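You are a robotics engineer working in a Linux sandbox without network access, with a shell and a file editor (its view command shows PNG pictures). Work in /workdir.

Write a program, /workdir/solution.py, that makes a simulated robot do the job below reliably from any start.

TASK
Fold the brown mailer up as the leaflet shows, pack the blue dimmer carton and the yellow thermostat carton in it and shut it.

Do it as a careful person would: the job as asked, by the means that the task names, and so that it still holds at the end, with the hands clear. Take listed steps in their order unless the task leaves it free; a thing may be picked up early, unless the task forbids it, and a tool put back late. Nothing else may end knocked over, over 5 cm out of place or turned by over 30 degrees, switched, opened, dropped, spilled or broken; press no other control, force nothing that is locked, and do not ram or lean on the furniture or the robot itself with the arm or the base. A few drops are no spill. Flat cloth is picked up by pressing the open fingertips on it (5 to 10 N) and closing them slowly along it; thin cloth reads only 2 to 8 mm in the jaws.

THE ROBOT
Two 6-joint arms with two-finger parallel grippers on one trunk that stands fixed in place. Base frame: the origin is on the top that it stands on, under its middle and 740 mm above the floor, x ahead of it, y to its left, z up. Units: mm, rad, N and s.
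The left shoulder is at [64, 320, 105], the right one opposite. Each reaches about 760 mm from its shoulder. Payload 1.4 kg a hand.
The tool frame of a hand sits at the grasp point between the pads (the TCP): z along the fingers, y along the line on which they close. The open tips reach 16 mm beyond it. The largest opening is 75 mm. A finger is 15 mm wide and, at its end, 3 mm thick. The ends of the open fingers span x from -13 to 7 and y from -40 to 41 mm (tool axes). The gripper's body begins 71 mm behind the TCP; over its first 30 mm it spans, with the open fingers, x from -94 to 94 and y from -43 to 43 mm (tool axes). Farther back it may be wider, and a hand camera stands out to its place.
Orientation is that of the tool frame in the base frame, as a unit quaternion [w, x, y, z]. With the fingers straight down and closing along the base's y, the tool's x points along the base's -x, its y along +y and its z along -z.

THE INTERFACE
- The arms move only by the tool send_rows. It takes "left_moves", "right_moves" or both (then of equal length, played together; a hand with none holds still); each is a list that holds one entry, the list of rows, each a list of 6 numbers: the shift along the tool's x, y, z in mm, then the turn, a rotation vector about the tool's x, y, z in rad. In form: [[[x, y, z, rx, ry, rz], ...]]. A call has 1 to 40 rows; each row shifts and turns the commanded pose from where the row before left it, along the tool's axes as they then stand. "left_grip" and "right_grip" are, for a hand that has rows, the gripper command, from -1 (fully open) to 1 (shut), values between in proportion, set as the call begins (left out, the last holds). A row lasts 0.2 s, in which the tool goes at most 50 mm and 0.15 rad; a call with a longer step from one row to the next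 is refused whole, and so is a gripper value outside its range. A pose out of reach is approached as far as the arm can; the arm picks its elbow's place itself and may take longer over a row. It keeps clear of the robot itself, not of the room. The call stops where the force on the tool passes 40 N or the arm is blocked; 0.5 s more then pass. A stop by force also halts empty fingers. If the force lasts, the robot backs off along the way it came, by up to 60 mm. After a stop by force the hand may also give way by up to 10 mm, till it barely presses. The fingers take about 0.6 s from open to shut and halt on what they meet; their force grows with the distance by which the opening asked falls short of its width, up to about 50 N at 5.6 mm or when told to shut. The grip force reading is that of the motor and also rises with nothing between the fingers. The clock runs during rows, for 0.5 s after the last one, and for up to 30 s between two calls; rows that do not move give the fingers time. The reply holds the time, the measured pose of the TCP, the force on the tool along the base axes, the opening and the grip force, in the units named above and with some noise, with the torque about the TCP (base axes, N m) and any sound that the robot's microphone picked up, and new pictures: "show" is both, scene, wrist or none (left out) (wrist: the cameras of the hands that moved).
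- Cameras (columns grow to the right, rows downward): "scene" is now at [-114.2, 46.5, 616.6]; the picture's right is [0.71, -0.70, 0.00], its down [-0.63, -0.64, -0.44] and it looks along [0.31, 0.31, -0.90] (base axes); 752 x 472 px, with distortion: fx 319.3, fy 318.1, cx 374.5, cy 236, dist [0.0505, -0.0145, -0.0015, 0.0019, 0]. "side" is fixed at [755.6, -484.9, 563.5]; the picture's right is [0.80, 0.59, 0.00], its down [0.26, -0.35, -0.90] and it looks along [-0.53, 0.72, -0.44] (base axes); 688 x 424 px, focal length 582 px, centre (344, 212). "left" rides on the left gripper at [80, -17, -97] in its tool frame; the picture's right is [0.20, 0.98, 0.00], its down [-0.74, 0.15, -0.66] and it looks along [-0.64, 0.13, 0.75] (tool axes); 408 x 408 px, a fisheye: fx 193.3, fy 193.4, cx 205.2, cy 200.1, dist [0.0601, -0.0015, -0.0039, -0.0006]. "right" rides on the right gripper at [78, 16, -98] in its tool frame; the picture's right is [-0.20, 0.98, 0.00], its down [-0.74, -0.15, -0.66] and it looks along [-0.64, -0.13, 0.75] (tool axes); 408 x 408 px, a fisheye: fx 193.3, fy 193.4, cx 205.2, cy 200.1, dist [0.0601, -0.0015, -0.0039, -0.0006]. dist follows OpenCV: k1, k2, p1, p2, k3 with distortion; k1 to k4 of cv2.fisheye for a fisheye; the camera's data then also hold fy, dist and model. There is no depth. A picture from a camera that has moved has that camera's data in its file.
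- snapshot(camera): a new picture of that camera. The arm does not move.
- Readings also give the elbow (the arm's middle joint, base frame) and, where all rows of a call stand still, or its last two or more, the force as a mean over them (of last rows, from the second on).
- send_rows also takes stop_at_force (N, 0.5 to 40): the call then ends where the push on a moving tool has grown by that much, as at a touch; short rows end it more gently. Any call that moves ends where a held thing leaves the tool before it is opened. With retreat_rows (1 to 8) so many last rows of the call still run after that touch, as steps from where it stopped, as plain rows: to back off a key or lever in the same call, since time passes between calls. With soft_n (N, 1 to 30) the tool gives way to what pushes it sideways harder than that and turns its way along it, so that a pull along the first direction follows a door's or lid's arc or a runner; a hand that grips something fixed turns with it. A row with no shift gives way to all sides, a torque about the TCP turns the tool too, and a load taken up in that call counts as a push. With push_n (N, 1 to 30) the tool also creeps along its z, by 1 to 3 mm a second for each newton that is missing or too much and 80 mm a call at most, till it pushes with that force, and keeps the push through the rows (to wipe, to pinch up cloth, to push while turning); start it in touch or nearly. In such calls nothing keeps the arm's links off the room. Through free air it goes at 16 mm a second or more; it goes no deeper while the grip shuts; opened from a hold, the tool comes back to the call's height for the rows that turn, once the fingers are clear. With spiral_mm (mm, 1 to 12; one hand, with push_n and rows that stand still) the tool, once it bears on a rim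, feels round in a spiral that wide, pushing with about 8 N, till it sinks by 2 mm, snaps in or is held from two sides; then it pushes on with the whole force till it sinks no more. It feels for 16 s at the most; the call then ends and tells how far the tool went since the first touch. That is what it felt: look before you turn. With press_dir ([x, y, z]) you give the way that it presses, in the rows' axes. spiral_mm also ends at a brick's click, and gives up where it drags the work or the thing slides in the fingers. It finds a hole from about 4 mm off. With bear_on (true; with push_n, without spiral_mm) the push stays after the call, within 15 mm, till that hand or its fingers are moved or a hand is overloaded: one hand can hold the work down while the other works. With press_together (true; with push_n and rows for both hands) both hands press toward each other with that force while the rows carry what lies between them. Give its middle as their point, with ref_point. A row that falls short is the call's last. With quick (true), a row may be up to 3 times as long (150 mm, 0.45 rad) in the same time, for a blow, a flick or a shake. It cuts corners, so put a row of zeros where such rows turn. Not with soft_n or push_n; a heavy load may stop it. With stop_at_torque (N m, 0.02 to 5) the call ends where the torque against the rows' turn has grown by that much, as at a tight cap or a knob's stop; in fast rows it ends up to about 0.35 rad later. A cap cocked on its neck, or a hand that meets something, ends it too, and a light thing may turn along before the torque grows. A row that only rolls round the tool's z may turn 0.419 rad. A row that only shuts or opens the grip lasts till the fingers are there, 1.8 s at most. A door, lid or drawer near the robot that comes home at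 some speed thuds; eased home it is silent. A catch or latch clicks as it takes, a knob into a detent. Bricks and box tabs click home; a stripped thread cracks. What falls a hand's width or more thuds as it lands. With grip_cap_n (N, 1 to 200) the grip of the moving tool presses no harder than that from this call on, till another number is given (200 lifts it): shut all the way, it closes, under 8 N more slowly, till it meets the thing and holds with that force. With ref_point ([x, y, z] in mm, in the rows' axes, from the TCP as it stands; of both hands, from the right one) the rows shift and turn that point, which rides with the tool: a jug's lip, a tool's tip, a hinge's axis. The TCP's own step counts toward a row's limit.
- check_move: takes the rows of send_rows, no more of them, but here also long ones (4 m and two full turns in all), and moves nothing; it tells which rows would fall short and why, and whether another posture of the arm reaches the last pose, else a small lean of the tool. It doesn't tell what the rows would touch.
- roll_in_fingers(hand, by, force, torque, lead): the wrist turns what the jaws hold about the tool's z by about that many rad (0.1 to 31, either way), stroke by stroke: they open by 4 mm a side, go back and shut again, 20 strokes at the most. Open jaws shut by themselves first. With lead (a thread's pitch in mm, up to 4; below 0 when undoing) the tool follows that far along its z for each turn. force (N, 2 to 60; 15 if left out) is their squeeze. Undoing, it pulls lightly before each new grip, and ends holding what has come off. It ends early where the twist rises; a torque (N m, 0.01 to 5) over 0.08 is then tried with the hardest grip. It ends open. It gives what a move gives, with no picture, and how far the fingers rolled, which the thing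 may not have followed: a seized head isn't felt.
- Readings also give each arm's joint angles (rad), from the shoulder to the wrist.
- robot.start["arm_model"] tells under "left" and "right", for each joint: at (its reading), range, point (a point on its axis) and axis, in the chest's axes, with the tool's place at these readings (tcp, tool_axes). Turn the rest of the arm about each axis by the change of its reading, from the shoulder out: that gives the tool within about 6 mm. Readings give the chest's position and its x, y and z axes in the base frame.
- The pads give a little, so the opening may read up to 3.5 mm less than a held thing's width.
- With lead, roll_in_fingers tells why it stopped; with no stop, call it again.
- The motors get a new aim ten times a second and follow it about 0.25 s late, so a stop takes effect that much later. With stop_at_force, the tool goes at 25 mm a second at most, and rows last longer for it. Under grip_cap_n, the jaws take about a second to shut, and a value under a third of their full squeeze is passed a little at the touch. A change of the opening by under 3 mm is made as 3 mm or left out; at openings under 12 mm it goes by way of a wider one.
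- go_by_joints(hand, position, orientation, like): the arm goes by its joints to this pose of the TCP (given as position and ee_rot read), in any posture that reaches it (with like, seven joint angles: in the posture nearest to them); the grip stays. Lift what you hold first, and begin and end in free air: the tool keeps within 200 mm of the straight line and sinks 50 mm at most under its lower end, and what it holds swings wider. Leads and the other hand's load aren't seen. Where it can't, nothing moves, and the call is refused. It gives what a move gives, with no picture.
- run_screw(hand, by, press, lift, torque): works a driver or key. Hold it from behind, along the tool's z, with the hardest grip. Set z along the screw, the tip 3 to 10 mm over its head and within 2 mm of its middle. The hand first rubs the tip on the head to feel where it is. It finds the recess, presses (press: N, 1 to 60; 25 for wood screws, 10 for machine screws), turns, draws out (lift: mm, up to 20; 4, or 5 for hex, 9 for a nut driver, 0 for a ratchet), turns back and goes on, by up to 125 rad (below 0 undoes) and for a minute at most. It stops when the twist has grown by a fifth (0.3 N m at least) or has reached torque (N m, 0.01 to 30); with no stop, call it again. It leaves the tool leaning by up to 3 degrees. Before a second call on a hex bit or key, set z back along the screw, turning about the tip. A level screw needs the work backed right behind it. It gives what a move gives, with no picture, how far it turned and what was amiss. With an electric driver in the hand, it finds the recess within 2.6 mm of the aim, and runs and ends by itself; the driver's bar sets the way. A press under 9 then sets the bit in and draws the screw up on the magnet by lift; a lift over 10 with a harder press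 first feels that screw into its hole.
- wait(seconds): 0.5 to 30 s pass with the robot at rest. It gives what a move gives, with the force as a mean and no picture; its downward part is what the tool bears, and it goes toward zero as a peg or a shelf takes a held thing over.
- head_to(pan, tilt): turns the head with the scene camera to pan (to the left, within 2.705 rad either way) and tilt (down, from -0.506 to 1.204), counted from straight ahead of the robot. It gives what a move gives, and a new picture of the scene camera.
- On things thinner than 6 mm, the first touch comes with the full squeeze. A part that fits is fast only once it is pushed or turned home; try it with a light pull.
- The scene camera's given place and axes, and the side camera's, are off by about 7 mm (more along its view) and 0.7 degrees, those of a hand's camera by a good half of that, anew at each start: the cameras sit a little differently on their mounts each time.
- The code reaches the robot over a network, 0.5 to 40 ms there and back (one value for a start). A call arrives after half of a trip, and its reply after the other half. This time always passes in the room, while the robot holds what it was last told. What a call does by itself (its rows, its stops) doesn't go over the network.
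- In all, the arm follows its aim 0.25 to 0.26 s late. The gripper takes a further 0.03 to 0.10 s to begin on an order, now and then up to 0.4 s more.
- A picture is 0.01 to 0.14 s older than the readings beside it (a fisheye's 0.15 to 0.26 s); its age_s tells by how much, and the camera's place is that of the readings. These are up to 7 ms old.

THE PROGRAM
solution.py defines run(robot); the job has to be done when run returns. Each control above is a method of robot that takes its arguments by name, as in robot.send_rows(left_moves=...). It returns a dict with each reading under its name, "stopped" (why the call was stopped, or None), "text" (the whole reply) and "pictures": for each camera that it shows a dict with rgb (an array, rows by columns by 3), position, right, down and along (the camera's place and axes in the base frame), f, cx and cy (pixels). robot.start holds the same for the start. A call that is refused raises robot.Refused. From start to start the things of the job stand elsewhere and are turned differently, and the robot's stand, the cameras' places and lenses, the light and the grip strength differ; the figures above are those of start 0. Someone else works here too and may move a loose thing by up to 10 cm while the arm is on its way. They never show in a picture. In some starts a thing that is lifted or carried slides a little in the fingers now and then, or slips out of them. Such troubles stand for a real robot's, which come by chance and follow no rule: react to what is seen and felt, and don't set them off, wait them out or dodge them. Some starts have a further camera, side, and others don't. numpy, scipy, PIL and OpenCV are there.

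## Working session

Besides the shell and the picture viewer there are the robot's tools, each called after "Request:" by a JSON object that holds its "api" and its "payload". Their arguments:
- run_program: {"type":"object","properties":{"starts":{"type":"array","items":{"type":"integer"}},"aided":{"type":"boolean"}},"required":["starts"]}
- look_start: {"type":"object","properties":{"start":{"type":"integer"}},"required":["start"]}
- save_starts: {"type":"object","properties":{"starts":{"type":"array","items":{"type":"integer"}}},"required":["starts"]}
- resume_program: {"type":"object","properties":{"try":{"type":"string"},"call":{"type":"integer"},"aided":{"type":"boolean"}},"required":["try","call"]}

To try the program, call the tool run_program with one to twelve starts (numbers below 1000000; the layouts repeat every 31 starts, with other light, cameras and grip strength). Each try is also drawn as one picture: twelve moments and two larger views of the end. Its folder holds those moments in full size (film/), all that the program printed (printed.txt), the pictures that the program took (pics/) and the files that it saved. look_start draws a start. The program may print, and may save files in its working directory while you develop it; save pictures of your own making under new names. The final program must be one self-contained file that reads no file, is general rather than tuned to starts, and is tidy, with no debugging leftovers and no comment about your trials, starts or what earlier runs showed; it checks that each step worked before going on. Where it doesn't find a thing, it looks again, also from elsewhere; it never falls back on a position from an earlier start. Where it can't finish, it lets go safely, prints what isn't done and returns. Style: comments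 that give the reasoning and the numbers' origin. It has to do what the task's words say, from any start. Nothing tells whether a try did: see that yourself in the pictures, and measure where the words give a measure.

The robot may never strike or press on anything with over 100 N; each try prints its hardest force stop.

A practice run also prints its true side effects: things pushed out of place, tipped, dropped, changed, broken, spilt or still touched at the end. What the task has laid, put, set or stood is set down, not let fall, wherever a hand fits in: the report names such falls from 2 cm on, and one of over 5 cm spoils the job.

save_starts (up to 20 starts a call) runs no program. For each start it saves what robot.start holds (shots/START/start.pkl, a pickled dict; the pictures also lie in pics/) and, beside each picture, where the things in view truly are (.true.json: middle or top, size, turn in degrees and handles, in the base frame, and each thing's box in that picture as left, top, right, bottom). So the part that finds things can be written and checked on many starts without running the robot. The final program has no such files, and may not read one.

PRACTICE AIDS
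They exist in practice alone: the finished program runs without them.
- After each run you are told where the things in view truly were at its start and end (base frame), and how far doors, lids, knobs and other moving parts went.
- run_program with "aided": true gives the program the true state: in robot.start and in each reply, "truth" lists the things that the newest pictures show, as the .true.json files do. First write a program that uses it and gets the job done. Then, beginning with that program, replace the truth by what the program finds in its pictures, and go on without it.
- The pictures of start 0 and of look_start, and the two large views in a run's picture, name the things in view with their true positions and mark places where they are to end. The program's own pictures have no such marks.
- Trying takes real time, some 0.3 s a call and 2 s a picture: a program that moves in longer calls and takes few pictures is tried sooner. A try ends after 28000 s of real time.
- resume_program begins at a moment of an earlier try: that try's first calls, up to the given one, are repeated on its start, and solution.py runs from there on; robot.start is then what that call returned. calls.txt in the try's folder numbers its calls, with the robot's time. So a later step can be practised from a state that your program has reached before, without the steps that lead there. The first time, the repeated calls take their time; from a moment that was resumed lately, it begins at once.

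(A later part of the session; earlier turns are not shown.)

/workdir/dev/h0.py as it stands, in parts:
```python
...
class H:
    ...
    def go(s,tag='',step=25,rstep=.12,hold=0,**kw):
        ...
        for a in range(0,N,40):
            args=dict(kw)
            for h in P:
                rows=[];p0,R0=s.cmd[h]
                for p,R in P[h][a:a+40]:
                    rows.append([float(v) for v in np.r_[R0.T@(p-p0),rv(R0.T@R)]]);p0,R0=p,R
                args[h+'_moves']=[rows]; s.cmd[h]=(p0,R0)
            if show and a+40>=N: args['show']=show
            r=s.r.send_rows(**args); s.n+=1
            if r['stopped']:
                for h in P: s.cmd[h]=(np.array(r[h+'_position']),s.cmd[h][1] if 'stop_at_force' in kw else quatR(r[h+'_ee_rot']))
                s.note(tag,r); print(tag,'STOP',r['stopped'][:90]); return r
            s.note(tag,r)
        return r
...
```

```bash
cd /workdir && cat src/j_job*
```

```text
# ------------------------------------------------------------------ the job

# The mailer's poses that leave the joints most room: lid to one side while the walls are raised, then away from the robot.
SIDEWAYS = (vec(285, -15, 196 * RAD), vec(285, 15, -16 * RAD))
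FACING = (vec(295, 0, -90 * RAD),)
PARKS = ((230, 400), (200, 470), (330, 450), (120, 520), (300, 330))      # ahead and aside
HEAD = vec(-100, 0, 617)
EASY = .3                                # strain that is not worth moving the mailer for


def apart(a, b):
    """How much two poses of the mailer differ, on the scale of strain: 200 mm or 60 degrees count as one."""
    return np.linalg.norm(a[:2] - b[:2]) / 200 + abs(wrap(a[2] - b[2])) / (60 * RAD)


class Step:
    """A part of the job: how it is done, how to tell that it is, and where. Its place has to suit all that is `rehearsed`."""

    def __init__(self, name, act, done, places=FACING, rehearsed=None, needed=True):
        self.name, self.act, self.done, self.places, self.needed = name, act, done, places, needed
        self.rehearsed, self.tried_at = rehearsed or [act], []

    def is_open(self, mailer):
        return not self.done(mailer) and (self.needed or len(self.tried_at) < 2)

    def dislike(self, pose):
        """How far a pose is from the ideal; a place where the step has failed more than once counts as farther."""
        failures = sum(np.exp(-(apart(pose, tried) / .25) ** 2) for tried in self.tried_at)
        return min(apart(pose, ideal) for ideal in self.places) / 2 + .4 * max(failures - 1, 0)


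class Job:
    def __init__(self, robot):
        self.body = Body(robot)
        self.survey = Survey(self.body)
        self.cartons = [Carton('blue', 'dimmer', (50, 75, 22), 27), Carton('yellow', 'thermostat', (42, 62, 18), -35)]
        self.mailer = self.room = self.obstacles = None
        self.left_to_do = ['find the mailer']

    # -- looking

    def know(self, mailer):
        self.mailer = mailer
        around = [self.room] + [carton for carton in self.cartons if not (carton.packed or carton.lies_in(mailer) or self.holder(carton))]
        self.body.things = around + [mailer]
        self.obstacles = cKDTree(as_balls(around)[:, :3])

    def holder(self, carton):
        return next((arm for arm in self.body.arms if arm.load is carton), None)

    def others(self):
        """What else may look like card."""
        return self.room.patches

    def park(self, arms, showing, choice=0):
        """Take arms aside, to where they hide least of some points from the head; a later choice takes them elsewhere."""
        things, rays = as_balls(self.body.things), showing - HEAD
        rays /= np.linalg.norm(rays, axis=1)[:, None]
        for arm in sorted(arms, key=lambda arm: -arm.pose()[0][2]):           # the upper hand is the freer one
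            options = []
            for k, place in enumerate(PARKS):
                pose = parked(arm, *place)
                balls = arm.balls(arm.nearest(pose)[0], 75)
                to = balls[:, :3] - HEAD
                hidden = (rays @ to.T > np.sqrt((to ** 2).sum(1) - balls[:, 3] ** 2)).any(1).mean()
                options.append((hidden + max(0, 1 - gap_between(balls, things) / 30) + .01 * k, pose))
            options.sort(key=lambda option: option[0])
            pose = options[min(choice, len(options) - 1)][1]
            if np.linalg.norm(arm.aim()[0] - pose[0]) > 10:
                self.body.travel(arm, pose, None if arm.load else 75)

    def look(self, before=None):
        """See where and how the mailer stands, beginning from what is expected, and from what it was `before`."""
        guesses, found = [self.mailer], []
        for choice in range(3):
            try:
                self.park(self.body.arms, self.mailer.cloud(), choice)
            except Trouble as trouble:
                self.recover(trouble)
            view = self.body.head_view()
            if before or any(self.mailer.angles.values()):
                mailer, sighting = see_mailer(view, guesses, self.others())
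            else:                                                        # nothing has been folded yet
                mailer, sighting = follow_mailer(view, find_blank([view]) or self.mailer, self.others())
            doubt, shown = sighting.doubt(mailer)
            found.append((doubt + max(0, .6 - shown), mailer))
            self.body.seen(mailer, doubt, shown)
            if found[-1][0] < .03:
                break
            guesses = [mailer, before or self.mailer]
        doubt, mailer = min(found, key=lambda pair: pair[0])
        if doubt > .15:
            raise Trouble('the mailer cannot be made out')
        self.know(mailer)

    def glance(self):
        """A picture past the arms, and the mailer where it lies in it; None if too little of it shows."""
        view = self.body.head_view()
        mailer, sighting = follow_mailer(view, self.mailer, self.others())
        doubt, shown = sighting.doubt(mailer)
        self.body.seen(mailer, doubt, shown)
        return view, mailer if doubt < .05 and shown > .35 else None

    def check_unmoved(self):
        """The hands follow a small shift of the mailer. After a larger one (20 mm or 6 degrees) they have to begin anew."""
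        mailer = self.glance()[1]
        if mailer:
            before, self.mailer.pose = self.mailer.pose, mailer.pose
            if apart(before, mailer.pose) > .1:
                raise Trouble('the mailer has been moved')

    def look_round(self):
        """Find the blank and what stands round it. The arms hide a part, so the head looks again once they are aside."""
        def views():
            return [self.body.head_view(pan) for pan in (1, -1, 0)]

        first = views()
        blank = find_blank(first) or find_blank([self.body.head_view(pan) for pan in (1.8, .5, -.5, -1.8)])
        if not blank:
            raise Trouble('the mailer is nowhere to be seen')
        self.room = Room(first, [blank])
        self.know(blank)
        self.calibrate(range(3))
        for view in first:
            view.R, view.t = remounted(view.given, self.body.head_shift)
        second = views()
        self.room = Room(first + second, [follow_mailer(first[-1], blank, ())[0], self.mailer])
        for carton in self.cartons:
            any(carton.find(view, self.room.area(), self.room, self.mailer) for view in second + first)
        self.know(self.mailer)

    def calibrate(self, numbers):
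        """Picture the blank with both hands, and with the head before and after, to be sure that it has lain still."""
        for _ in range(3):
            self.park(self.body.arms, self.mailer.cloud())
            self.know(self.glance()[1] or self.mailer)
            shots = {arm: [] for arm in self.body.arms}
            for arm in self.body.arms:
                for number in numbers:
                    pose = survey_pose(arm, self.mailer, number)
                    if self.strain([lambda body, _: body.travel(arm, pose, 75)], 1, lying=False) < 1:
                        self.body.travel(arm, pose, 75)
                        shots[arm].append((self.body.hand_view(arm), arm.joints()))
                self.park([arm], self.mailer.cloud())
            view, mailer = self.glance()
            if mailer and apart(mailer.pose, self.mailer.pose) < .02:
                self.mailer.pose = self.survey.enter(mailer.pose, view, shots)
                self.body.surveyed(self.survey)
                if min(map(self.survey.count, self.body.arms)) >= 2 * len(self.survey.poses):
                    return
                numbers = [number + len(numbers) for number in numbers]
            elif not mailer:
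                self.look()
        if min(map(self.survey.count, self.body.arms)) < 2:
            raise Trouble('the hands\' cameras cannot make out the blank')

    # -- finding the mailer a place

    def strain(self, acts, limit, pose=None, lying=True):
        """Rehearse acts with the mailer at a pose; gives infinity once the strain passes the limit."""
        mailer, rehearsal = self.mailer.copy(), Rehearsal(self.body, self.room, self.obstacles, limit)
        mailer.pose = mailer.pose if pose is None else pose
        try:
            for act in acts:
                if lying:
                    rehearsal.lay(mailer)
                act(rehearsal, mailer)
        except Trouble:
            return np.inf
        return max(rehearsal.strain, EASY)

    def best_place(self, step, limit):
        """The mailer's pose for a step that costs least in strain and in distance from the ideal, if under the limit."""
        grid = np.mgrid[-90:61:15, -240:241:20, -40:41:10].reshape(3, -1).T * (1, 1, RAD)
        ease = 40 if self.mailer.angles['back'] < 15 else 4               # a standing lid leaves little to slide the mailer by
        turns = [abs(wrap(ideal[2] - self.mailer.pose[2])) / ease for ideal in step.places]
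        options = [(step.dislike(ideal + off) + turn - min(turns), ideal + off) for ideal, turn in zip(step.places, turns) for off in grid]
        best = None
        for distance, pose in sorted(options, key=lambda option: option[0]):
            if distance + EASY >= limit:
                break
            cost = distance + self.strain(step.rehearsed, limit - distance, pose)
            if cost < limit:
                best, limit = pose, cost
        return best, limit

    def way_to(self, goal):
        """Poses that lead the mailer to a goal, by a detour if else it would sweep things or tip off the table."""
        start, shape = self.mailer.pose, within(self.mailer.pose, self.mailer.cloud())

        def cost(corners):
            total = 0
            for a, b in zip([start] + corners, corners):
                count = int(apart(a, b) * 8) + 1
                for cloud in (placed(between(a, b, u), shape) for u in np.arange(1, count + 1) / count):
                    posts = (cdist(cloud[cloud[:, 2] > 20], POSTS[:, :3]) - POSTS[:, 3]).min(initial=99)     # a lid would box an arm in
                    gaps = self.obstacles.query(cloud, distance_upper_bound=30)[0]
                    near, tipping = 30 - min(gaps.min(), posts / 2.5, 30), max(0, 35 - self.room.support([cloud.mean(0)]))
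                    total += (1 + (near / 8) ** 2 + (tipping / 8) ** 2 + (gaps < 10).sum()) * apart(a, b) / count
            return total

        straight = cost([goal])
        if straight > 1.5 * apart(start, goal) + .3:
            offsets = np.mgrid[-60:61:30, -120:121:30, :1].reshape(3, -1).T
            ways = [[between(start, goal, u) + off, goal] for u in (0, .5, 1) for off in offsets[::2]]
            # Or it is taken to where there is room to turn it on the spot.
            ways += [[np.r_[spot[:2], start[2]], np.r_[spot[:2], goal[2]], goal] for spot in between(start, goal, .5) + offsets]
            way = min(ways, key=cost)
            if cost(way) < .8 * straight:
                return [corner for corner in way[:-1] if apart(corner, start) > .1] + [goal]
        return [goal]

    def slide(self, goal, failures):
        """One stroke of both hands toward a pose. They slip a little, so it aims a little farther; after a failure, less far."""
        start, angles = self.mailer.pose, self.mailer.angles
        points = [p for p in PRESS_POINTS if (p[1] < 0 or angles['back'] < 15) and (p[1] > -59 or angles['front'] < 15)]
        for u in (1.15, .7, .5, .35, .25, .15)[failures:]:
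            for paths in islice(plan_strokes(self.body, self.room, points, start, between(start, goal, u)), 30):
                if self.strain([partial(stroke, paths=paths)], .6, lying=False) < np.inf:
                    self.body.last_look = self.check_unmoved
                    self.mailer.pose = between(start, goal, .8 * u * stroke(self.body, self.mailer, paths))
                    mailer = self.glance()[1]
                    return self.know(mailer) if mailer else self.look()
        raise Trouble('the hands cannot slide the blank')

    def carry(self, corners):
        """Take the mailer along a way, or as much of it as one hand can do."""
        corners = [self.mailer.pose] + corners
        way = [between(a, b, u) for a, b in zip(corners, corners[1:]) for u in np.linspace(0, 1, int(apart(a, b) * 5) + 2)[1:]]
        for count in (len(way), len(way) // 2 + 1, len(way) // 4 + 1):
            acts = [partial(carry, way=way[:count], arm=arm, side=side, x=x)
                    for arm in self.body.arms if not arm.load for side in (arm.side, -arm.side) for x in (45, 0, -45)]
            strains = [self.strain([act], 1.2, lying=False) for act in acts]
            if min(strains) < np.inf:
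                return self.perform(acts[np.argmin(strains)])
        raise Trouble('no hand can move the box')

    def place(self, step):
        """Move the mailer till it lies well for a step."""
        def cost():
            return self.strain(step.rehearsed, 1.7) + step.dislike(self.mailer.pose)

        if len(self.mailer.locked) == 2 and self.mailer.angles['lid'] > 22:         # a lowered lid leaves no wall to take it by
            return
        margin = .15 if self.mailer.angles['front'] > 50 else .25        # carrying is exact, sliding is not
        goal, least = self.best_place(step, min(cost() - margin, 2.5))
        self.body.planned(step, cost(), goal, least)
        failures = 0
        for moves in range(9 if goal is not None else 0):
            try:
                way = self.way_to(goal)
                self.carry(way) if self.mailer.angles['front'] > 50 else self.slide(way[0], failures)
            except Trouble as trouble:
                failures += 1
                self.recover(trouble)
                self.look()
            if cost() < least + margin + .03 * moves or failures > 3:
                break
            if apart(self.mailer.pose, goal) < .1:                       # it is there, but its flaps stand otherwise than was thought
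                goal, least = self.best_place(step, min(cost() - margin, 2.5))
                if goal is None or apart(self.mailer.pose, goal) < .06 and cost() < np.inf:
                    break
        if cost() == np.inf:
            raise Trouble(f'there is no room to {step.name}')

    # -- doing

    def recover(self, trouble):
        """Let go of the mailer and back off, the upper hand first: the lower one keeps it from springing away."""
        print('Backing off:', trouble)
        self.body.last_look = None
        for arm in sorted(self.body.arms, key=lambda arm: -arm.pose()[0][2]):
            if arm.load and not self.body.holds(arm, arm.load.size[0] - 6):
                arm.load = None
            point, R = arm.pose()
            if point[2] < 100 or self.mailer and gap_between(arm.balls(), as_balls([self.mailer])) < 5:
                with suppress(Trouble):
                    self.body.move({arm: (point, R)}, rest=3)
                    if not arm.load:
                        self.body.move({arm: (point, R)}, rest=2, grip={arm: min(arm.opening + 20, 75)}, grip_cap_n=200)
                with suppress(Trouble):
                    self.body.move({arm: (point - 55 * R[:, 2] + 10 * UP, R)}, step=15)

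    def perform(self, act):
        before, self.body.last_look = self.mailer.copy(), self.check_unmoved
        try:
            act(self.body, self.mailer)
        except Trouble as trouble:
            self.recover(trouble)
        self.body.last_look = None
        self.look(before)

    def find_carton(self, carton):
        """Look for a carton with the head, and tell whether it was found."""
        pan = 0 if carton.pose is None else np.arctan2(carton.pose[1], carton.pose[0] - HEAD[0])
        for choice, pans in enumerate(([pan], [pan, 1, -1], [0, 1.8, -1.8])):
            self.park(self.body.arms, carton.cloud() if carton.pose is not None else self.mailer.cloud(), choice)
            if any(carton.find(self.body.head_view(pan), self.room.area(), self.room, self.mailer) for pan in pans):
                self.know(self.mailer)
                return True
        return False

    def fetch(self, carton):
        """Pick a carton up. The lid may hide it from the head; the hand's own camera has the last word on where it lies."""
        seen = False
        for _ in range(3):
            if not (seen or self.find_carton(carton)) and carton.pose is None:
                break
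            hand = choose_grasp(self.body, carton)
            arm, expected = hand.arm, carton.pose
            hand.reach(vec(0, 0, 92 if carton.foot == 3 else 62), carton.grasp, min(carton.size[0] + 26, 75))
            around = placed(expected, [(130 * cosd(a), 130 * sind(a), 20) for a in range(0, 360, 45)])
            if seen := carton.find(self.body.hand_view(arm), around, self.room, self.mailer):
                carton.pose[2] = expected[2] + wrap(2 * (carton.pose[2] - expected[2])) / 2
                self.body.carton_seen(carton, expected)
                if apart(carton.pose, expected) < .3:
                    return take_carton(hand, carton)
        raise Trouble(f'the {carton.name} cannot be found')

    def pack(self, carton, body, mailer):
        arm = self.holder(carton)
        if not arm:
            body.last_look = None
            self.fetch(carton)
            arm, body.last_look = self.holder(carton), self.check_unmoved
        self.know(mailer)
        hand, berth = Hand(body, arm, mailer, 1), vec(carton.berth, 3, 3)
        hand.reach(berth + vec(0, -9, 95), PACKING, None)
        if not body.holds(arm, carton.size[0] - 6):
            raise Trouble(f'the {carton.name} has slipped out')
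        set_down(hand, berth, PACKING)
        carton.pose = np.r_[placed(mailer.pose, berth)[:2], mailer.pose[2]]
        carton.packed = self.find_carton(carton) and carton.lies_in(mailer)

    def stages(self):
        """The leaflet's steps. Within a stage, one that has come undone is done again."""
        def past(angle, *names):
            return lambda mailer: all(mailer.angles[name] > angle for name in names)

        def creased(side):
            return lambda mailer: sum(mailer.angles[name] for name in side_creases(side)[2:]) > 72

        def ears_in(side):                                               # a creased side wall hides all but an ear that is left outside
            return lambda mailer: past(5 if creased(side)(mailer) else 55, *side_creases(side)[:2])(mailer)

        def locked(side):
            return lambda mailer: side in mailer.locked

        def over_box(body, mailer):
            for arm in body.arms:
                body.lay(mailer)
                Hand(body, arm, mailer, 1).reach(vec(0, -6, 98), PACKING)

        def floor_lifted(body, mailer):
            for angle in (12, 25, 39) if mailer.angles['back'] < 28 else ():
                body.lay(mailer.copy({'floor': angle, 'back': angle}))

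        yield [Step('raise the back wall', raise_back_wall, past(62, 'back'), SIDEWAYS, [floor_lifted, raise_back_wall, raise_front_wall]),
               Step('raise the front wall', raise_front_wall, past(62, 'front'), SIDEWAYS),
               Step('press the front wall home', raise_front_wall, past(78, 'front'), SIDEWAYS, needed=False)]
        # The side that has less room comes first: creased, it is shorter.
        sides = sorted((1, -1), key=lambda side: self.obstacles.query(vec(295, -200 * side, 0))[0])
        word = {1: 'right', -1: 'left'}
        yield ([Step(f'fold the {word[s]} ears in', partial(fold_ears, side=s), ears_in(s)) for s in sides]
               + [Step(f'crease the {word[s]} side wall', partial(crease_side, side=s), creased(s)) for s in sides]
               + [Step('right the long walls', partial(right_walls, side=sides[1]), past(77, 'front', 'back'), needed=False)]
               + [Step(f'roll the {word[s]} side wall over', partial(roll_side, side=s), locked(s)) for s in sides])
        yield [Step(f'pack the {carton.name}', partial(self.pack, carton), lambda _, carton=carton: carton.packed, rehearsed=[over_box])
               for carton in self.cartons]
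        yield [Step('fold the wings and the tuck', fold_lid_flaps, past(75, 'wing+', 'wing-'))]
        # Left to itself the lid springs back to under 55 degrees; only a tuck that is inside the front wall holds it lower.
        yield [Step('lower the lid', lower_lid, past(22, 'lid'), rehearsed=[lower_lid, tuck_in, press_shut]),
               Step('tuck the lid in', tuck_in, past(57, 'lid')), Step('press the lid shut', press_shut, past(84, 'lid'))]

    def do(self):
        self.look_round()
        self.left_to_do = [step.name for stage in self.stages() for step in stage if step.needed]
        self.place(next(self.stages())[0])
        self.calibrate(range(3, 6))                                      # again, now that the blank lies where the hands will work
        self.work()

    def work(self):
        """Go through the steps; each is done till the pictures show that it has worked, five times at the most."""
        stages = list(self.stages())
        for k, stage in enumerate(stages):
            while step := next((step for step in stage if step.is_open(self.mailer)), None):
                self.left_to_do = [step.name for step in stage if step.needed and step.is_open(self.mailer)]
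                self.left_to_do += [step.name for later in stages[k + 1:] for step in later if step.needed]
                if len(step.tried_at) == 5:
                    raise Trouble(f'could not {step.name}')
                if step.tried_at:
                    print('Once more:', step.name)
                self.place(step)
                step.tried_at.append(self.mailer.pose)
                self.body.begin(step)
                self.perform(step.act)

    def give_up(self, trouble):
        """Put back what is held and take the hands away."""
        self.recover(trouble)
        for arm in self.body.arms:
            with suppress(Trouble):
                if arm.load:
                    hand = Hand(self.body, arm, arm.load, 1)
                    hand.reach(90 * UP, arm.load.grasp, None)
                    set_down(hand, arm.load.foot * UP, arm.load.grasp)
                if self.mailer:
                    self.park([arm], self.mailer.cloud())
        print('Not done:', '; '.join(self.left_to_do))


def run(robot):
    job = Job(robot)
    try:
        job.do()
        print('The mailer is folded, packed and shut.')
    except Exception as trouble:                                         # whatever has gone wrong, the hands have to let go
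        job.give_up(trouble)
```

```bash
cd /workdir && cat src/i_lid*; sed -n 1,140p src/a_geom*
```

```text
# ------------------------------------------------------------------ the lid

# Where the creased tuck rests. Much flatter, a push on it would lower the lid rather than bend it; near 90 degrees it would
# lack the spring against the front wall that alone keeps the lid shut.
TUCK = 71


def on_lid(panel, x, y, z=MID, wing=0, **angles):
    """A point of the flat blank, and the turn of its panel, once the box stands and the lid's creases are at `angles`."""
    R, t = panel_frames({'back': 89, 'wing+': wing, **angles})[panel]
    return R @ vec(x, y, z) + t, R


def from_the_side(slant):
    """Tool axes, on the flat blank, of jaws that come in along X; by `slant` they point toward the box."""
    return rot_z(slant * RAD) @ vec([0, 0, -1], [-1, 0, 0], [0, 1, 0])


def together(hands, *waypoints, opening=None, **options):
    """Take both hands through the same waypoints, mirrored; a list gives each hand its own."""
    if opening is not None:
        options['grip'] = {hand.arm: opening for hand in hands}
    hands[0].body.move({hand.arm: [hand.pose(*(w[k] if isinstance(w, list) else w)) for w in waypoints]
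                        for k, hand in enumerate(hands)}, **options)


def on_wing(wing, x=104):
    point, R = on_lid('wing+', x, 178 + (x - 104) * .33, wing=wing)
    return point, R @ from_the_side(18)


def take_wing(hand):
    angle = min(hand.mailer.angles['wing' + SIGN[hand.side]], 60)
    hand.reach(*on_wing(angle, 165), 55)
    hand.go(on_wing(angle), step=15)
    hand.grip(*on_wing(angle), 'wing')


def crease_tuck(hand):
    """Twist the tuck over from the side, so far that it rests at TUCK."""
    def gripped(angle, x=54):
        point, R = on_lid('tuck', x, 263, tuck=angle)
        return point, R @ from_the_side(2)

    hand.reach(*gripped(0, 102), 60)
    hand.go(gripped(0), step=15)
    hand.grip(*gripped(0), 'tuck')
    hand.go(*((*gripped(a), -3 * UP) for a in np.linspace(0, TUCK / .58, 6)), step=10, rest=SET)
    hand.body.note('twisted')
    hand.go(*(gripped(TUCK + a) for a in (35, 18, 2)), step=10)
    hand.go(gripped(TUCK + 2), opening=36, rest=2)
    hand.go(gripped(TUCK + 2, 100))
    hand.mailer.angles['tuck'] = TUCK


def fold_wings(hands, flat):
    """Fold each wing flat on to the lid, from where it springs back to square. The other hand holds the box."""
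    def astride(x, ahead, push=0):
        point, R = on_lid('lid', x, 178, MID + ahead)
        return point, R @ from_the_side(12), vec(-push, 0, -1)

    body = hands[0].body
    for hand in sorted(hands, key=lambda hand: hand in flat):
        if hand in flat:
            hand.go(*((*on_wing(a), -1.5 * UP) for a in (30, 60, 85, 110, 85, 58)), step=12)
            hand.go(on_wing(56), opening=30, rest=2)
            hand.go(on_wing(56, 160), (vec(150, 10, 135), on_wing(25)[1]), astride(140, 5)[:2], step=18, rest=0)
        else:
            hand.reach(*astride(140, 5)[:2], 50)
        body.note('released')
        for x, ahead, opening, push in ((110, 5, 50, 0), (85, 5, 50, 3), (65, 5, 50, 4), (50, 8, 36, 4), (45, 6, 20, 2), (45, 1.5, 0, 0)):
            hand.go(astride(x, ahead, push), opening=opening, step=8, rest=2)
        body.note('pinched')
    body.wait(5)
    together(hands, astride(45, 8), opening=36, rest=2)
    together(hands, astride(70, 5), astride(125, 5), step=12)
    body.note('wings done')
    hands[0].mailer.angles.update({'wing+': 95, 'wing-': 95})


def fold_lid_flaps(body, mailer):
    hands = [hand_at(body, mailer, side) for side in (1, -1)]
    flat = [hand for hand in hands if mailer.angles['wing' + SIGN[hand.side]] < 75]
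    for hand in flat[::-1]:
        if hand is hands[0] and mailer.angles['tuck'] < 35:
            crease_tuck(hand)
        take_wing(hand)
    fold_wings(hands, flat)


def lower_lid(body, mailer):
    """Break the lid's crease, which takes the wings inside the walls. The fingers' straight edge lies across the lid's
    corner and slides on it, so that the push is too steep to shift the box."""
    hand, across = hand_at(body, mailer, 1), (62, 140, -40, 0)

    def on_corner(lid, above=0):
        R = tool(*across[:3])
        return on_lid('lid', 20, 236.2, 0, lid=lid)[0] + (15 + lid / 4) * R[:, 2] - 6 * R[:, 0] + above * UP, across

    hand.reach(*on_corner(0, 25))
    hand.go(*((*on_corner(lid), vec(0, -.4, -1) * force) for lid, force in ((3, 3), (15, 5), (26, 5), (36, 4), (46, 3))), step=8)
    hand.body.note('lid 46')
    hand.go((*on_corner(54), vec(0, 0, -2)), step=8, rest=SET)
    hand.body.note('lid 54')
    hand.go(on_corner(45, 10), on_corner(33, 30), step=10)
    mailer.angles['lid'] = 34


def tuck_in(body, mailer):
    """Straddle the corner of lid and tuck. The front finger bends the tuck till it clears the front wall, the rear one
    brings the lid down. The box is too light to bend the tuck against, so the other hand stands behind it."""
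    def wedge(lid, tuck, radius, push=0, above=0, lag=0):
        front, rear = on_lid('tuck', 5, 236.2 + radius, 0, lid=lid, tuck=tuck)[0], on_lid('lid', 5, 201, 0, lid=lid)[0]
        R = rot([np.arctan2(*(rear - front)[:0:-1]), 0, 0]) @ tool(45, 180, 0)
        return ((front + rear) / 2 - 6 * R[:, 0] - above * R[:, 2] + lag, R, vec(0, push, 0)), np.linalg.norm(front - rear)

    hand, stop = (hand_at(body, mailer, side) for side in (1, -1))
    behind, leaning = vec(15, 64, 46), rot([-20 * RAD, 0, 0]) @ tool(50, 180, 0)
    stop.reach(behind + vec(20, 25, 25), leaning)
    stop.go((behind, leaning), step=10)
    first, lag = mailer.angles['lid'], np.zeros(3)
    (point, R, _), width = wedge(first, TUCK, 52, above=30)
    hand.reach(point, R, width)
    hand.go(wedge(first, TUCK, 52)[0], wedge(first + 4, TUCK + 3, 52, .5)[0], step=8)
    hand.body.note('seated')
    # The tuck's edge passes the front wall's top at 62 degrees of the lid, and has to be bent to 102 by then.
    for lid, tuck, radius, push in ((41, 86, 51, 1.5), (46, 102, 47, 2.5), (52, 117, 42, 3), (60, 117, 38, 3), (68, 113, 34, 2.5),
                                    (74, 111, 32, 2), (77, 109, 27, 2)):
        lid = max(lid, first + 4)
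        waypoint, width = wedge(lid, tuck, radius, push, lag=lag)
        together((hand, stop), [waypoint, (behind, leaning, vec(0, -push, 0))], grip={hand.arm: width}, step=6, rest=2)
        miss = hand.miss(*wedge(lid, tuck, radius)[0][:2])
        hand.body.note(f'wedge {lid:.0f} {tuck} {miss}')
        if miss[1] > 12:
            break                                                     # the front finger has slipped over the corner
        if tuck > 110:                                                # the soft arm falls short by some 10 mm
            lag -= .8 * np.clip(miss, -12, 12) * (1, 0, 1)
    else:
        body.wait(4)
    together((hand, stop), [wedge(lid, tuck, radius, above=2, lag=lag)[0], (behind + vec(0, 5, 0), leaning)],
             grip={hand.arm: width + 18}, step=8)
    hand.body.note('let go')
    hand.go(wedge(lid - 8, tuck, radius + 3, above=2)[0], step=10)    # while it presses on the lid, it would drag the box along
    together((hand, stop), [wedge(lid - 8, tuck, radius + 3, above=55)[0], (behind + vec(60, 25, 60), leaning)], step=12)
    mailer.angles.update({'lid': 70, 'tuck': 105} if lid > 70 else {'lid': first, 'tuck': TUCK})


def press_shut(body, mailer):
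    """Press the lid home and hold it till its crease has set."""
    hand, upright = hand_at(body, mailer, 1), (10, 160, -60, 0)

    def on_top(lid, force=0, above=0):
        return on_lid('lid', 5, 215, -2, lid=lid)[0] + above * UP, upright, -force * UP

    lid = mailer.angles['lid']
    hand.reach(*on_top(lid, above=25)[:2])
    hand.go(on_top(lid), on_top(82, 6), on_top(90, 12), step=6, rest=SET)
    hand.body.note('pressed')
    hand.go(on_top(90), on_top(90, above=10), step=3, rest=0)
    hand.go(on_top(90, above=55))
    mailer.angles.update(lid=90, tuck=91)
"""Folds the mailer, packs the two cartons in it and shuts it.

The flat blank is found with the head's camera, and is the target on which the cameras and the arms' joints are calibrated.
The mailer is modelled as hinged panels. Each of the leaflet's steps is rehearsed on that model, and the mailer is moved to
where the arms have room for it. Afterwards the model is fitted to a new picture, which tells whether the step has worked
or has to be done again.

Card springs back: a crease comes to rest at about 0.6 of the angle that it was bent to, so folds are taken well past square.
The arms are soft, so a force is made by commanding a pose beyond the contact, and the readings tell how far a hand has got.
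Waypoints follow from the sizes of the panels and of the gripper; their forces are what the creases take, with a few newtons
to spare for the joints' friction.

Lengths are in mm and forces in N. Yaws and joint angles are in radians; creases and the hands' attitudes in degrees.
"""

import re
from contextlib import contextmanager, suppress
from functools import partial
from itertools import islice, product

import cv2
import numpy as np
from scipy.ndimage import map_coordinates
from scipy.optimize import least_squares, minimize
from scipy.spatial import cKDTree
from scipy.spatial.distance import cdist

RAD = np.pi / 180
UP = np.array([0., 0., 1.])


class Trouble(Exception):
    """A step could not be done; the text says which."""


# ------------------------------------------------------------------ geometry

def vec(*a):
    return np.array(a, float)


def unit(v):
    return np.asarray(v, float) / np.linalg.norm(v)


def rot(w):
    return cv2.Rodrigues(np.array(w, float))[0]


def rot_z(a):
    return rot([0, 0, a])


def rotvec(R):
    v = vec(R[2, 1] - R[1, 2], R[0, 2] - R[2, 0], R[1, 0] - R[0, 1]) / 2
    s, c = np.linalg.norm(v), (np.trace(R) - 1) / 2
    if c < -.9:
        return cv2.Rodrigues(R)[0][:, 0]
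    return v * (np.arctan2(s, c) / s if s > 1e-9 else 1)


def from_quat(q):
    v = np.array(q[1:], float)
    return rot(unit(v) * 2 * np.arctan2(np.linalg.norm(v), q[0]))


def to_quat(R):
    turn = rotvec(R)
    angle = np.linalg.norm(turn)
    return np.r_[np.cos(angle / 2), turn / 2 * np.sinc(angle / 2 / np.pi)]


def wrap(a):
    return (a + np.pi) % (2 * np.pi) - np.pi


def sind(a):
    return np.sin(np.asarray(a) * RAD)


def cosd(a):
    return np.cos(np.asarray(a) * RAD)


def tool(tilt, toward, camera):
    """Tool axes: the fingers lean by `tilt` from straight down so that their tips lead in the
    direction `toward`; the camera side (tool x) faces `camera`. All three are in degrees."""
    upright = rot_z(camera * RAD) @ np.diag([1., -1., -1.])
    return rot(vec(sind(toward), -cosd(toward), 0) * tilt * RAD) @ upright


# ------------------------------------------------------------------ the arms' kinematics
# Link lengths and ranges are those of robot.start["arm_model"]. The wrist axes are such that
# the inverse has a closed form, so every row can be checked before it is sent.

JOINT_LOW = vec(-2.583, -1.536, .035, -1.536, -1.536, -2.059)
JOINT_HIGH = vec(3.019, 2.059, 3.054, 1.536, 1.536, 2.059)
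JOINT_STIFFNESS = vec(80, 80, 80, 10, 10, 10) * 1e3      # N mm per rad, from sag under known pushes
WRIST_TO_TCP = vec(44, 0, 166.3)
TIP = vec(0, 0, 16)                      # middle of the fingertips, in tool axes


def forward(q, shoulder):
    a, b, c = np.cumsum(q[1:4])
    r = 20 + 264 * np.sin(a) + 245 * np.sin(b) - 60 * np.cos(b) + 74 * np.sin(c)
    z = 264 * np.cos(a) + 245 * np.cos(b) + 60 * np.sin(b) + 74 * np.cos(c)
    R = rot_z(q[0]) @ rot([0, c, 0]) @ rot([q[4], 0, 0]) @ rot_z(q[5])
    return shoulder + vec(r * np.cos(q[0]), r * np.sin(q[0]), z) + R @ WRIST_TO_TCP, R


def inverse(p, R, shoulder):
    """Joint angles for a TCP pose, and how far the arm is from being stretched out (100 mm as one)."""
    w = p - R @ WRIST_TO_TCP - shoulder
    q1 = np.arctan2(w[1], w[0])
    m = rot_z(-q1) @ R
    c = np.arctan2(m[0, 2], m[2, 2]) % (2 * np.pi)
    r, z = np.hypot(w[0], w[1]) - 20 - 74 * np.sin(c), w[2] - 74 * np.cos(c)
    fore, d = np.hypot(245, 60), np.hypot(r, z)
    e = np.arccos(np.clip((d * d - 264 ** 2 - fore ** 2) / (2 * 264 * fore), -1, 1))
    a = np.arctan2(r, z) - np.arctan2(fore * np.sin(e), 264 + fore * np.cos(e))
    q3 = e + np.arctan2(60, 245)
    q = vec(q1, a, q3, c - a - q3, -np.arcsin(np.clip(m[1, 2], -1, 1)), np.arctan2(m[1, 0], m[1, 1]))
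    return q, (510 - d) / 100


def to_segment(points, a, b):
    u = np.clip(((points - a) * (b - a)).sum(-1) / ((b - a) ** 2).sum(-1), 0, 1)
    return np.linalg.norm(points - a - u[..., None] * (b - a), axis=-1)


# Balls round the hand's camera, rack ends, fingertips and wrist (tool axes, radius); their sizes and
# those of the robot's foot, upper arm and mast are fitted to what check_move refuses.
HAND_BALLS = vec([88, 0, -108, 28], [17, 0, -112, 20], [-79, 50, -72, 15], [-79, -50, -72, 15], [0, 35, -15, 24],
                 [0, -35, -15, 24], [-60, 0, -157, 40])


def body_gap(q, shoulder):
    """How far (mm) the hand is from its own arm, the other arm's foot and the head's mast, and its camera from its arm's plate."""
    p, R = forward(q, shoulder)
    balls, out = HAND_BALLS[:, :3] @ R.T + p, vec(np.cos(q[0]), np.sin(q[0]), 0)
```

```bash
cd /workdir && awk '{printf "%s:%s:%s ", $1,$2,$4} END{print ""}' runs/098_start201/calls.txt | tr ' ' '\n' | tail -150 | tr '\n' ' ' | sed 's/send_rows/s/g'; echo; ls runs/098_start201/pics | tail -40; ls runs/098_start201/film; cat b.sh; sed -n 140,175p src/a_geom*
```

```text
444:1126.5:head_to 445:1127.8:head_to 446:1132.4:head_to 447:1134.4:s 448:1135.8:s 449:1136.8:head_to 450:1138.5:head_to 451:1141.0:head_to 452:1144.4:s 453:1146.1:s 454:1147.8:head_to 455:1150.1:head_to 456:1156.6:s 457:1156.6:snapshot 458:1157.8:s 459:1158.9:s 460:1160.7:s 461:1161.4:s 462:1165.0:s 463:1166.3:s 464:1175.1:s 465:1176.4:s 466:1178.7:head_to 467:1180.1:s 468:1181.6:s 469:1183.8:s 470:1185.3:s 471:1187.3:s 472:1188.8:s 473:1193.7:s 474:1194.7:head_to 475:1195.9:head_to 476:1216.8:s 477:1217.8:head_to 478:1219.5:s 479:1221.0:s 480:1223.3:s 481:1224.5:s 482:1225.8:s 483:1230.5:s 484:1231.5:head_to 485:1241.2:s 486:1242.2:head_to 487:1244.5:s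 488:1245.8:s 489:1250.0:s 490:1250.7:s 491:1251.6:go_by_joints 492:1252.3:s 493:1253.6:s 494:1255.0:s 495:1256.5:s 496:1257.4:go_by_joints 497:1261.5:s 498:1266.5:s 499:1267.6:head_to 500:1284.0:s 501:1285.0:head_to 502:1287.0:s 503:1288.3:s 504:1292.9:s 505:1294.5:s 506:1296.2:s 507:1304.8:s 508:1307.3:s 509:1309.9:s 510:1311.2:s 511:1312.3:s 512:1316.0:s 513:1317.7:s 514:1319.5:s 515:1326.0:s 516:1327.2:s 517:1329.5:s 518:1330.3:s 519:1331.0:s 520:1331.8:s 521:1332.7:s 522:1334.0:s 523:1335.4:s 524:1336.9:s 525:1341.9:s 526:1346.8:head_to 527:1365.7:s 528:1366.7:head_to 529:1368.3:s 530:1370.1:s 531:1372.4:s 532:1373.6:s 533:1374.9:s 534:1380.3:s 535:1381.6:s 536:1383.4:s 537:1384.4:head_to 538:1396.4:s 539:1401.5:head_to 540:1422.3:s 541:1423.4:head_to 542:1425.0:s 543:1426.4:s 544:1429.1:s 545:1430.2:s 546:1431.6:s 547:1436.1:s 548:1437.5:s 549:1439.2:s 550:1440.2:head_to 551:1451.6:s 552:1456.8:head_to 553:1467.3:s 554:1468.3:head_to 555:1470.4:s 556:1471.7:s 557:1477.1:s 558:1478.5:s 559:1480.0:s 560:1484.2:s 561:1489.3:head_to 562:1507.9:s 563:1508.9:head_to 564:1510.5:s 565:1512.3:s 566:1514.8:s 567:1516.0:s 568:1517.3:s 569:1522.1:s 570:1523.5:s 571:1525.2:s 572:1526.2:head_to 573:1538.6:s 574:1544.0:head_to 575:1558.4:s 576:1559.4:head_to 577:1561.5:s 578:1562.8:s 579:1568.6:s 580:1570.0:s 581:1571.5:s 582:1576.5:s 583:1581.9:head_to 584:1599.0:s 585:1600.0:head_to 586:1602.0:s 587:1603.8:s 588:1609.3:s 589:1610.6:s 590:1612.2:s 591:1617.2:s 592:1622.5:head_to  
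517_scene.json
517_scene.png
519_scene.json
519_scene.png
532_scene.json
532_scene.png
534_scene.json
534_scene.png
563_scene.json
563_scene.png
565_scene.json
565_scene.png
574_scene.json
574_scene.png
576_scene.json
576_scene.png
578_scene.json
578_scene.png
587_scene.json
587_scene.png
589_scene.json
589_scene.png
591_scene.json
591_scene.png
598_scene.json
598_scene.png
600_scene.json
600_scene.png
609_scene.json
609_scene.png
611_scene.json
611_scene.png
613_scene.json
613_scene.png
620_scene.json
620_scene.png
622_scene.json
622_scene.png
629_scene.json
629_scene.png
00_0s.png
01_156s.png
02_559s.png
03_867s.png
04_1019s.png
05_1137s.png
06_1218s.png
07_1285s.png
08_1402s.png
09_1468s.png
10_1559s.png
11_1623s.png
#!/bin/bash
# b.sh [extra python line] : dev build of the whole job
cd /workdir; cat src/*.py dev/harness.py dev/full.py > solution.py
for a in "$@"; do if [ -f "$a" ]; then cat "$a" >> solution.py; else echo "$a" >> solution.py; fi; done; python3 -m py_compile solution.py
    balls, out = HAND_BALLS[:, :3] @ R.T + p, vec(np.cos(q[0]), np.sin(q[0]), 0)
    pivot, (x, y, z) = shoulder + 20 * out, shoulder
    elbow = pivot + 264 * (np.sin(q[1]) * out + np.cos(q[1]) * UP)
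    rods = vec((x, y, 0, *pivot, 58), (*pivot, *elbow, 45), (x, -y, 0, x, -y, z, 58), (25, 0, 0, -181, 0, 612, 50),
               (x, y - 115, 0, x, y + 115, 0, 48))
    gaps = to_segment(balls[:, None], rods[:, :3], rods[:, 3:6]) - HAND_BALLS[:, 3:] - rods[:, 6]
    return min(gaps[:, :4].min(), gaps[0, 4])


def arm_balls(q, shoulder, opening):
    """Balls (x, y, z, radius) that wrap the whole arm: fingers, the plate that they run on, motor, camera, links."""
    p, R = forward(q, shoulder)
    w, camera = opening / 2, -17 * np.sign(shoulder[1])
    half = vec([0, w + 1, 9, 7], [-7, w + 3, -8, 12], [-14, w + 5, -32, 18], [-10, w + 8, -56, 18], [-48, w + 5, -50, 16],
               [-80, 33, -82, 18], [-44, 33, -84, 18], [-8, 33, -84, 18], [-78, 10, -72, 18])
    hand = np.vstack([np.stack([half, half * [1, -1, 1, 1]], 1).reshape(-1, 4), [-44, 0, -120, 32], [-44, 0, -162, 34],
                      [10, camera * .4, -118, 12], [35, camera * .6, -114, 12], [60, camera * .8, -110, 12],
                      [86, camera, -104, 17]])
    out = vec(np.cos(q[0]), np.sin(q[0]), 0)
    upper, fore, last = (np.sin(a) * out + np.cos(a) * UP for a in np.cumsum(q[1:4]))
    wrist = p - R @ WRIST_TO_TCP
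    across = np.cross(UP, out)
    links = [wrist - 74 * last - u * fore for u in np.linspace(0, 245, 8)] + [wrist + 58 * np.cross(last, across)]
    links += [shoulder + 20 * out + u * upper for u in np.linspace(0, 264, 7)]
    links += [links[-1] - 18 * fore + u * across for u in (-25, 25)]     # the elbow's housing is wider, and stands out behind
    return np.vstack([np.c_[hand[:, :3] @ R.T + p, hand[:, 3]], np.c_[links, np.repeat([36, 45], [8, 10])]])


def gap_between(a, b):
    return (cdist(a[:, :3], b[:, :3]) - a[:, 3:] - b[:, 3]).min()


# ------------------------------------------------------------------ cameras

def tints(colour):
    """log(R/G) and log(G/B), which hardly change with the light's strength or with shade."""
```

```bash
cd /workdir && sed -n 1,175p src/f_fold*; ls src tmp | head -150
```

```text
# ------------------------------------------------------------------ folding

SET = 25      # rows: held for 5 s, a crease comes to rest at 0.6 of the angle that it was bent to


class Rehearsal:
    """Stands in for the Body, moves nothing, and notes the worst strain of a step. That is 0 if it can be done as written,
    and 1 if a hand has to lean by 12 degrees, or if hand or card all but touch something or leave the table."""

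    rehearses = True

    def __init__(self, body, room, obstacles, limit):
        self.arms, self.other, self.room, self.obstacles, self.limit = body.arms, body.other, room, obstacles, limit
        self.strain, self.poses, self.places, self.openings = 0, {}, {}, {}
        self.clicks = 2                          # in rehearsal the tabs go home at once

    def suffer(self, strain):
        self.strain = max(self.strain, strain)
        if strain > self.limit:
            raise Trouble('no room')

    def gaps(self, points):
        return self.obstacles.query(points, distance_upper_bound=70)[0]

    def lay(self, mailer):
        """The mailer lies there, and the hands are away. The finished box is pressed on near its back wall,
        and work on its lid pushes it back by up to 25 mm."""
        cloud, self.places = mailer.cloud(), {}
        self.suffer((45 - self.room.support([placed(mailer.pose, (0, 62, 0)) if len(mailer.locked) == 2 else cloud.mean(0)])) / 40)
        self.suffer(2.2 - self.gaps(cloud).min() / 12)
        gaps = cdist(cloud, POSTS[:, :3]) - POSTS[:, 3]
        self.suffer(max(.35 - gaps[:, 0].min() / 80, 1.5 - gaps[cloud[:, 2] > 8].min(initial=99) / 12))

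    def move(self, paths, grip=(), **_):
        self.openings.update(grip)
        paths = {arm: poses if isinstance(poses, list) else [poses] for arm, poses in paths.items()}
        for poses in zip(*paths.values()):
            for arm, pose in zip(paths, poses):
                if -1 < pose[0][2] < 5:
                    self.suffer((30 - self.room.support([pose[0]])) / 25)
                last, self.poses[arm] = self.poses.get(arm, pose), pose
                if np.linalg.norm(pose[0] - last[0]) > 70:
                    self.suffer(arm.nearest(part_way(last, pose, .5))[1] / (12 * RAD))
                q, lean = arm.nearest(pose)
                self.suffer(lean / (12 * RAD))
                balls, self.places[arm] = arm.balls(q, self.openings.get(arm) or 0), arm_balls(q, arm.shoulder, self.openings.get(arm) or 0)
                if pose[0][2] > -8:                                       # a pose under the table only stands for a push
                    self.suffer(1 - (self.gaps(balls[:, :3]) - balls[:, 3]).min() / 20)
            if len(self.places) == 2:                                     # the robot refuses by where it reads its arms to be
                self.suffer((8 - gap_between(*self.places.values())) / 16)

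    def travel(self, arm, pose, opening):
        self.poses[arm] = pose
        self.move({arm: pose}, {arm: opening})

    def touch(self, poses, known=True):
        self.move(poses)

    def wait(self, seconds):
        pass

    def holds(self, arm, least=0):
        return True

    def where(self, arm, expected):
        return expected


class Hand:
    """One hand at the mailer. Steps are written in mailer axes; side = -1 mirrors them in X.
    A waypoint is (point, attitude) or (point, attitude, force). The point is that of the trailing fingertip.
    An attitude is (tilt, toward, camera, pitch): the first three as for tool(), and by the pitch the
    fingertips swing away from the camera's side. Where toward is None, or the attitude is given as the tool's axes,
    the point lies midway between the fingertips."""

    def __init__(self, body, arm, mailer, side):
        self.body, self.arm, self.mailer, self.side, self.opening = body, arm, mailer, side, 0

    def partner(self):
        return Hand(self.body, self.body.other(self.arm), self.mailer, self.side)

    def axes(self):
        return rot_z(self.mailer.pose[2]) @ np.diag([self.side, 1, 1])

    def pose(self, point, attitude, force=None):
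        R = attitude
        if isinstance(attitude, tuple):
            tilt, toward, camera, pitch = attitude
            R = tool(tilt, toward or 0, camera) @ rot([0, -pitch * RAD, 0])
            if toward is not None:
                point = point + R[:, 1] * np.sign(R[:2, 1] @ (cosd(toward), sind(toward))) * self.opening / 2
        pose = placed(self.mailer.pose, [0, 0, 0]) + self.axes() @ point, self.axes() @ R * (1, self.side, 1)
        return pose if force is None else self.arm.loaded(pose, self.axes() @ force)

    def miss(self, point, attitude):
        """From a waypoint to where the fingertips are, in mailer axes."""
        expected = self.pose(point, attitude)[0]
        return self.axes().T @ (self.body.where(self.arm, expected) - expected)

    def go(self, *waypoints, opening=None, **options):
        if opening is not None:
            self.opening, options['grip'] = opening, {self.arm: opening}
        self.body.move({self.arm: [self.pose(*w) for w in waypoints]}, **options)

    def follow(self, *waypoints, **options):
        """Go through waypoints one at a time, and make up at each for what the fingertips fell short by at the last:
        the creases' forces are known only roughly, and the arm is soft. One that is missed by far is tried once more."""
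        lag = np.zeros(3)
        for point, attitude, *force in waypoints:
            for _ in range(2):
                self.go((point + lag, attitude, *force), **options)
                miss = self.miss(point, attitude)
                lag -= .8 * miss
                lag *= min(1, 30 / (np.linalg.norm(lag) + 1e-9))
                if np.linalg.norm(miss) < 9:
                    break
        return lag

    def reach(self, point, attitude, opening=0):
        self.opening = opening or 0
        self.body.travel(self.arm, self.pose(point, attitude), opening)

    def touch(self, point, attitude, known=True):
        self.body.touch({self.arm: self.pose(point, attitude)}, known)

    def bear(self, point, attitude, force):
        """Set the fingertips on the card from right above and press on it."""
        self.go((point + 8 * UP, attitude), step=15, rest=0)
        self.go((point, attitude), (point, attitude, force), step=7)

    def grip(self, point, attitude, what):
        self.go((point, attitude), opening=0, rest=3)
        if not self.body.holds(self.arm):
            raise Trouble(f'the fingers missed the {what}')


def hand_at(body, mailer, side):
    """The hand that works on one side of the mailer, when its lid is away from the robot."""
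    return Hand(body, body.arms[side > 0], mailer, side)


class Crease:
    """A level crease, by one of its points and the way in which its panel lies when flat."""

    def __init__(self, point, away, height=MID):
        self.point, self.away = vec(*point, height), vec(*away, 0)

    def ray(self, angle):
        return self.away * cosd(angle) + UP * sind(angle)

    def at(self, angle, radius, outside=0):
        """A point of the panel when it is folded to `angle`, or a point so far off its outer side."""
        return self.point + self.ray(angle) * radius - self.ray(angle + 90) * outside

    def push(self, angle, radius, attitude, force=0, down=0):
        """The waypoint of a fingertip that pushes the panel to `angle`."""
        return self.at(angle, radius, 3), attitude, self.ray(angle + 90) * force - down * UP


def prise(hand, crease, length, angle, ways):
    """Lift a flap that lies flat by its bare edge, far enough to leave it standing a little open. No fingertip fits under
    the card, so it is pushed against the edge, over thrice as hard as it has to lift, and holds by friction.
    The ways (attitude, opening, push) are tried in turn."""
    def edge(a, push, lift, inward=0):
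        return crease.at(a, length + 2 - inward, .5), attitude, crease.ray(a + 90) * lift - crease.ray(a) * push

    before = crease.at(0, length + 14, .5)
    for attitude, opening, push in ways:
        if opening != hand.opening:
            hand.go((before + 25 * UP, attitude), opening=opening, rest=2)
        hand.touch(before, attitude)
        # It slides up to the edge while it bears on the table, so that it meets the edge at its very foot.
        hand.go((before, attitude, -4 * UP), edge(0, 4, -4, 8), edge(0, push, -4), step=8)
src:
a_geom.py
b2_model.py
b3_see.py
b4_room.py
b_flat.py
c_arm.py
d_cal.py
e_drag.py
f_fold.py
g_side.py
h_pack.py
i_lid.py
j_job.py

tmp:
D.pkl
a.png
b.png
cal.pkl
cal1.py
cal2.py
cal3.py
col.py
cr.py
d1.txt
d2.txt
data.py
dbg.py
dry
dry.py
e1.py
e2.py
e3.py
e4.py
e5.py
e6.py
e7.py
ed.py
ends.py
feas.py
final.py
fing.py
fing2.py
fitc.py
g.py
g2.py
g3.py
g4.py
g5.py
gap.py
geo.py
gf.py
grid.py
hand.py
hdr.py
i_lid_fork.py
kfit.py
lb.py
lg.py
lg2.sh
log.pkl
m0.png
m1.png
o1.txt
o2.txt
out.txt
pr.py
q.py
r1.py
r2.py
reach.py
reh.py
rep.py
res.py
rooms.pkl
s.png
s1.png
solution_088.py
solution_098.py
src_084
src_088
src_091
src_094
src_095
src_096
src_097
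src_098
src_ctx10
src_ctx4
state103.pkl
state105.pkl
state106.pkl
state110.pkl
state112.pkl
state115.pkl
state118.pkl
state120.pkl
state124.pkl
state127.pkl
state130.pkl
state132.pkl
state140.pkl
state148.pkl
state149.pkl
state157.pkl
state169.pkl
state188.pkl
state200.pkl
state202.pkl
state207.pkl
state222.pkl
state233.pkl
state235.pkl
state236.pkl
state256.pkl
state261.pkl
state284.pkl
state360.pkl
state405.pkl
state408.pkl
state409.pkl
state413.pkl
state454.pkl
state470.pkl
state501.pkl
state503.pkl
state504.pkl
state512.pkl
state516.pkl
state519.pkl
state526.pkl
state535.pkl
state537.pkl
state538.pkl
state541.pkl
state542.pkl
state545.pkl
state546.pkl
state551.pkl
state558.pkl
state561.pkl
state562.pkl
state574.pkl
state580.pkl
state59.pkl
state590.pkl
state592.pkl
state595.pkl
state596.pkl
```

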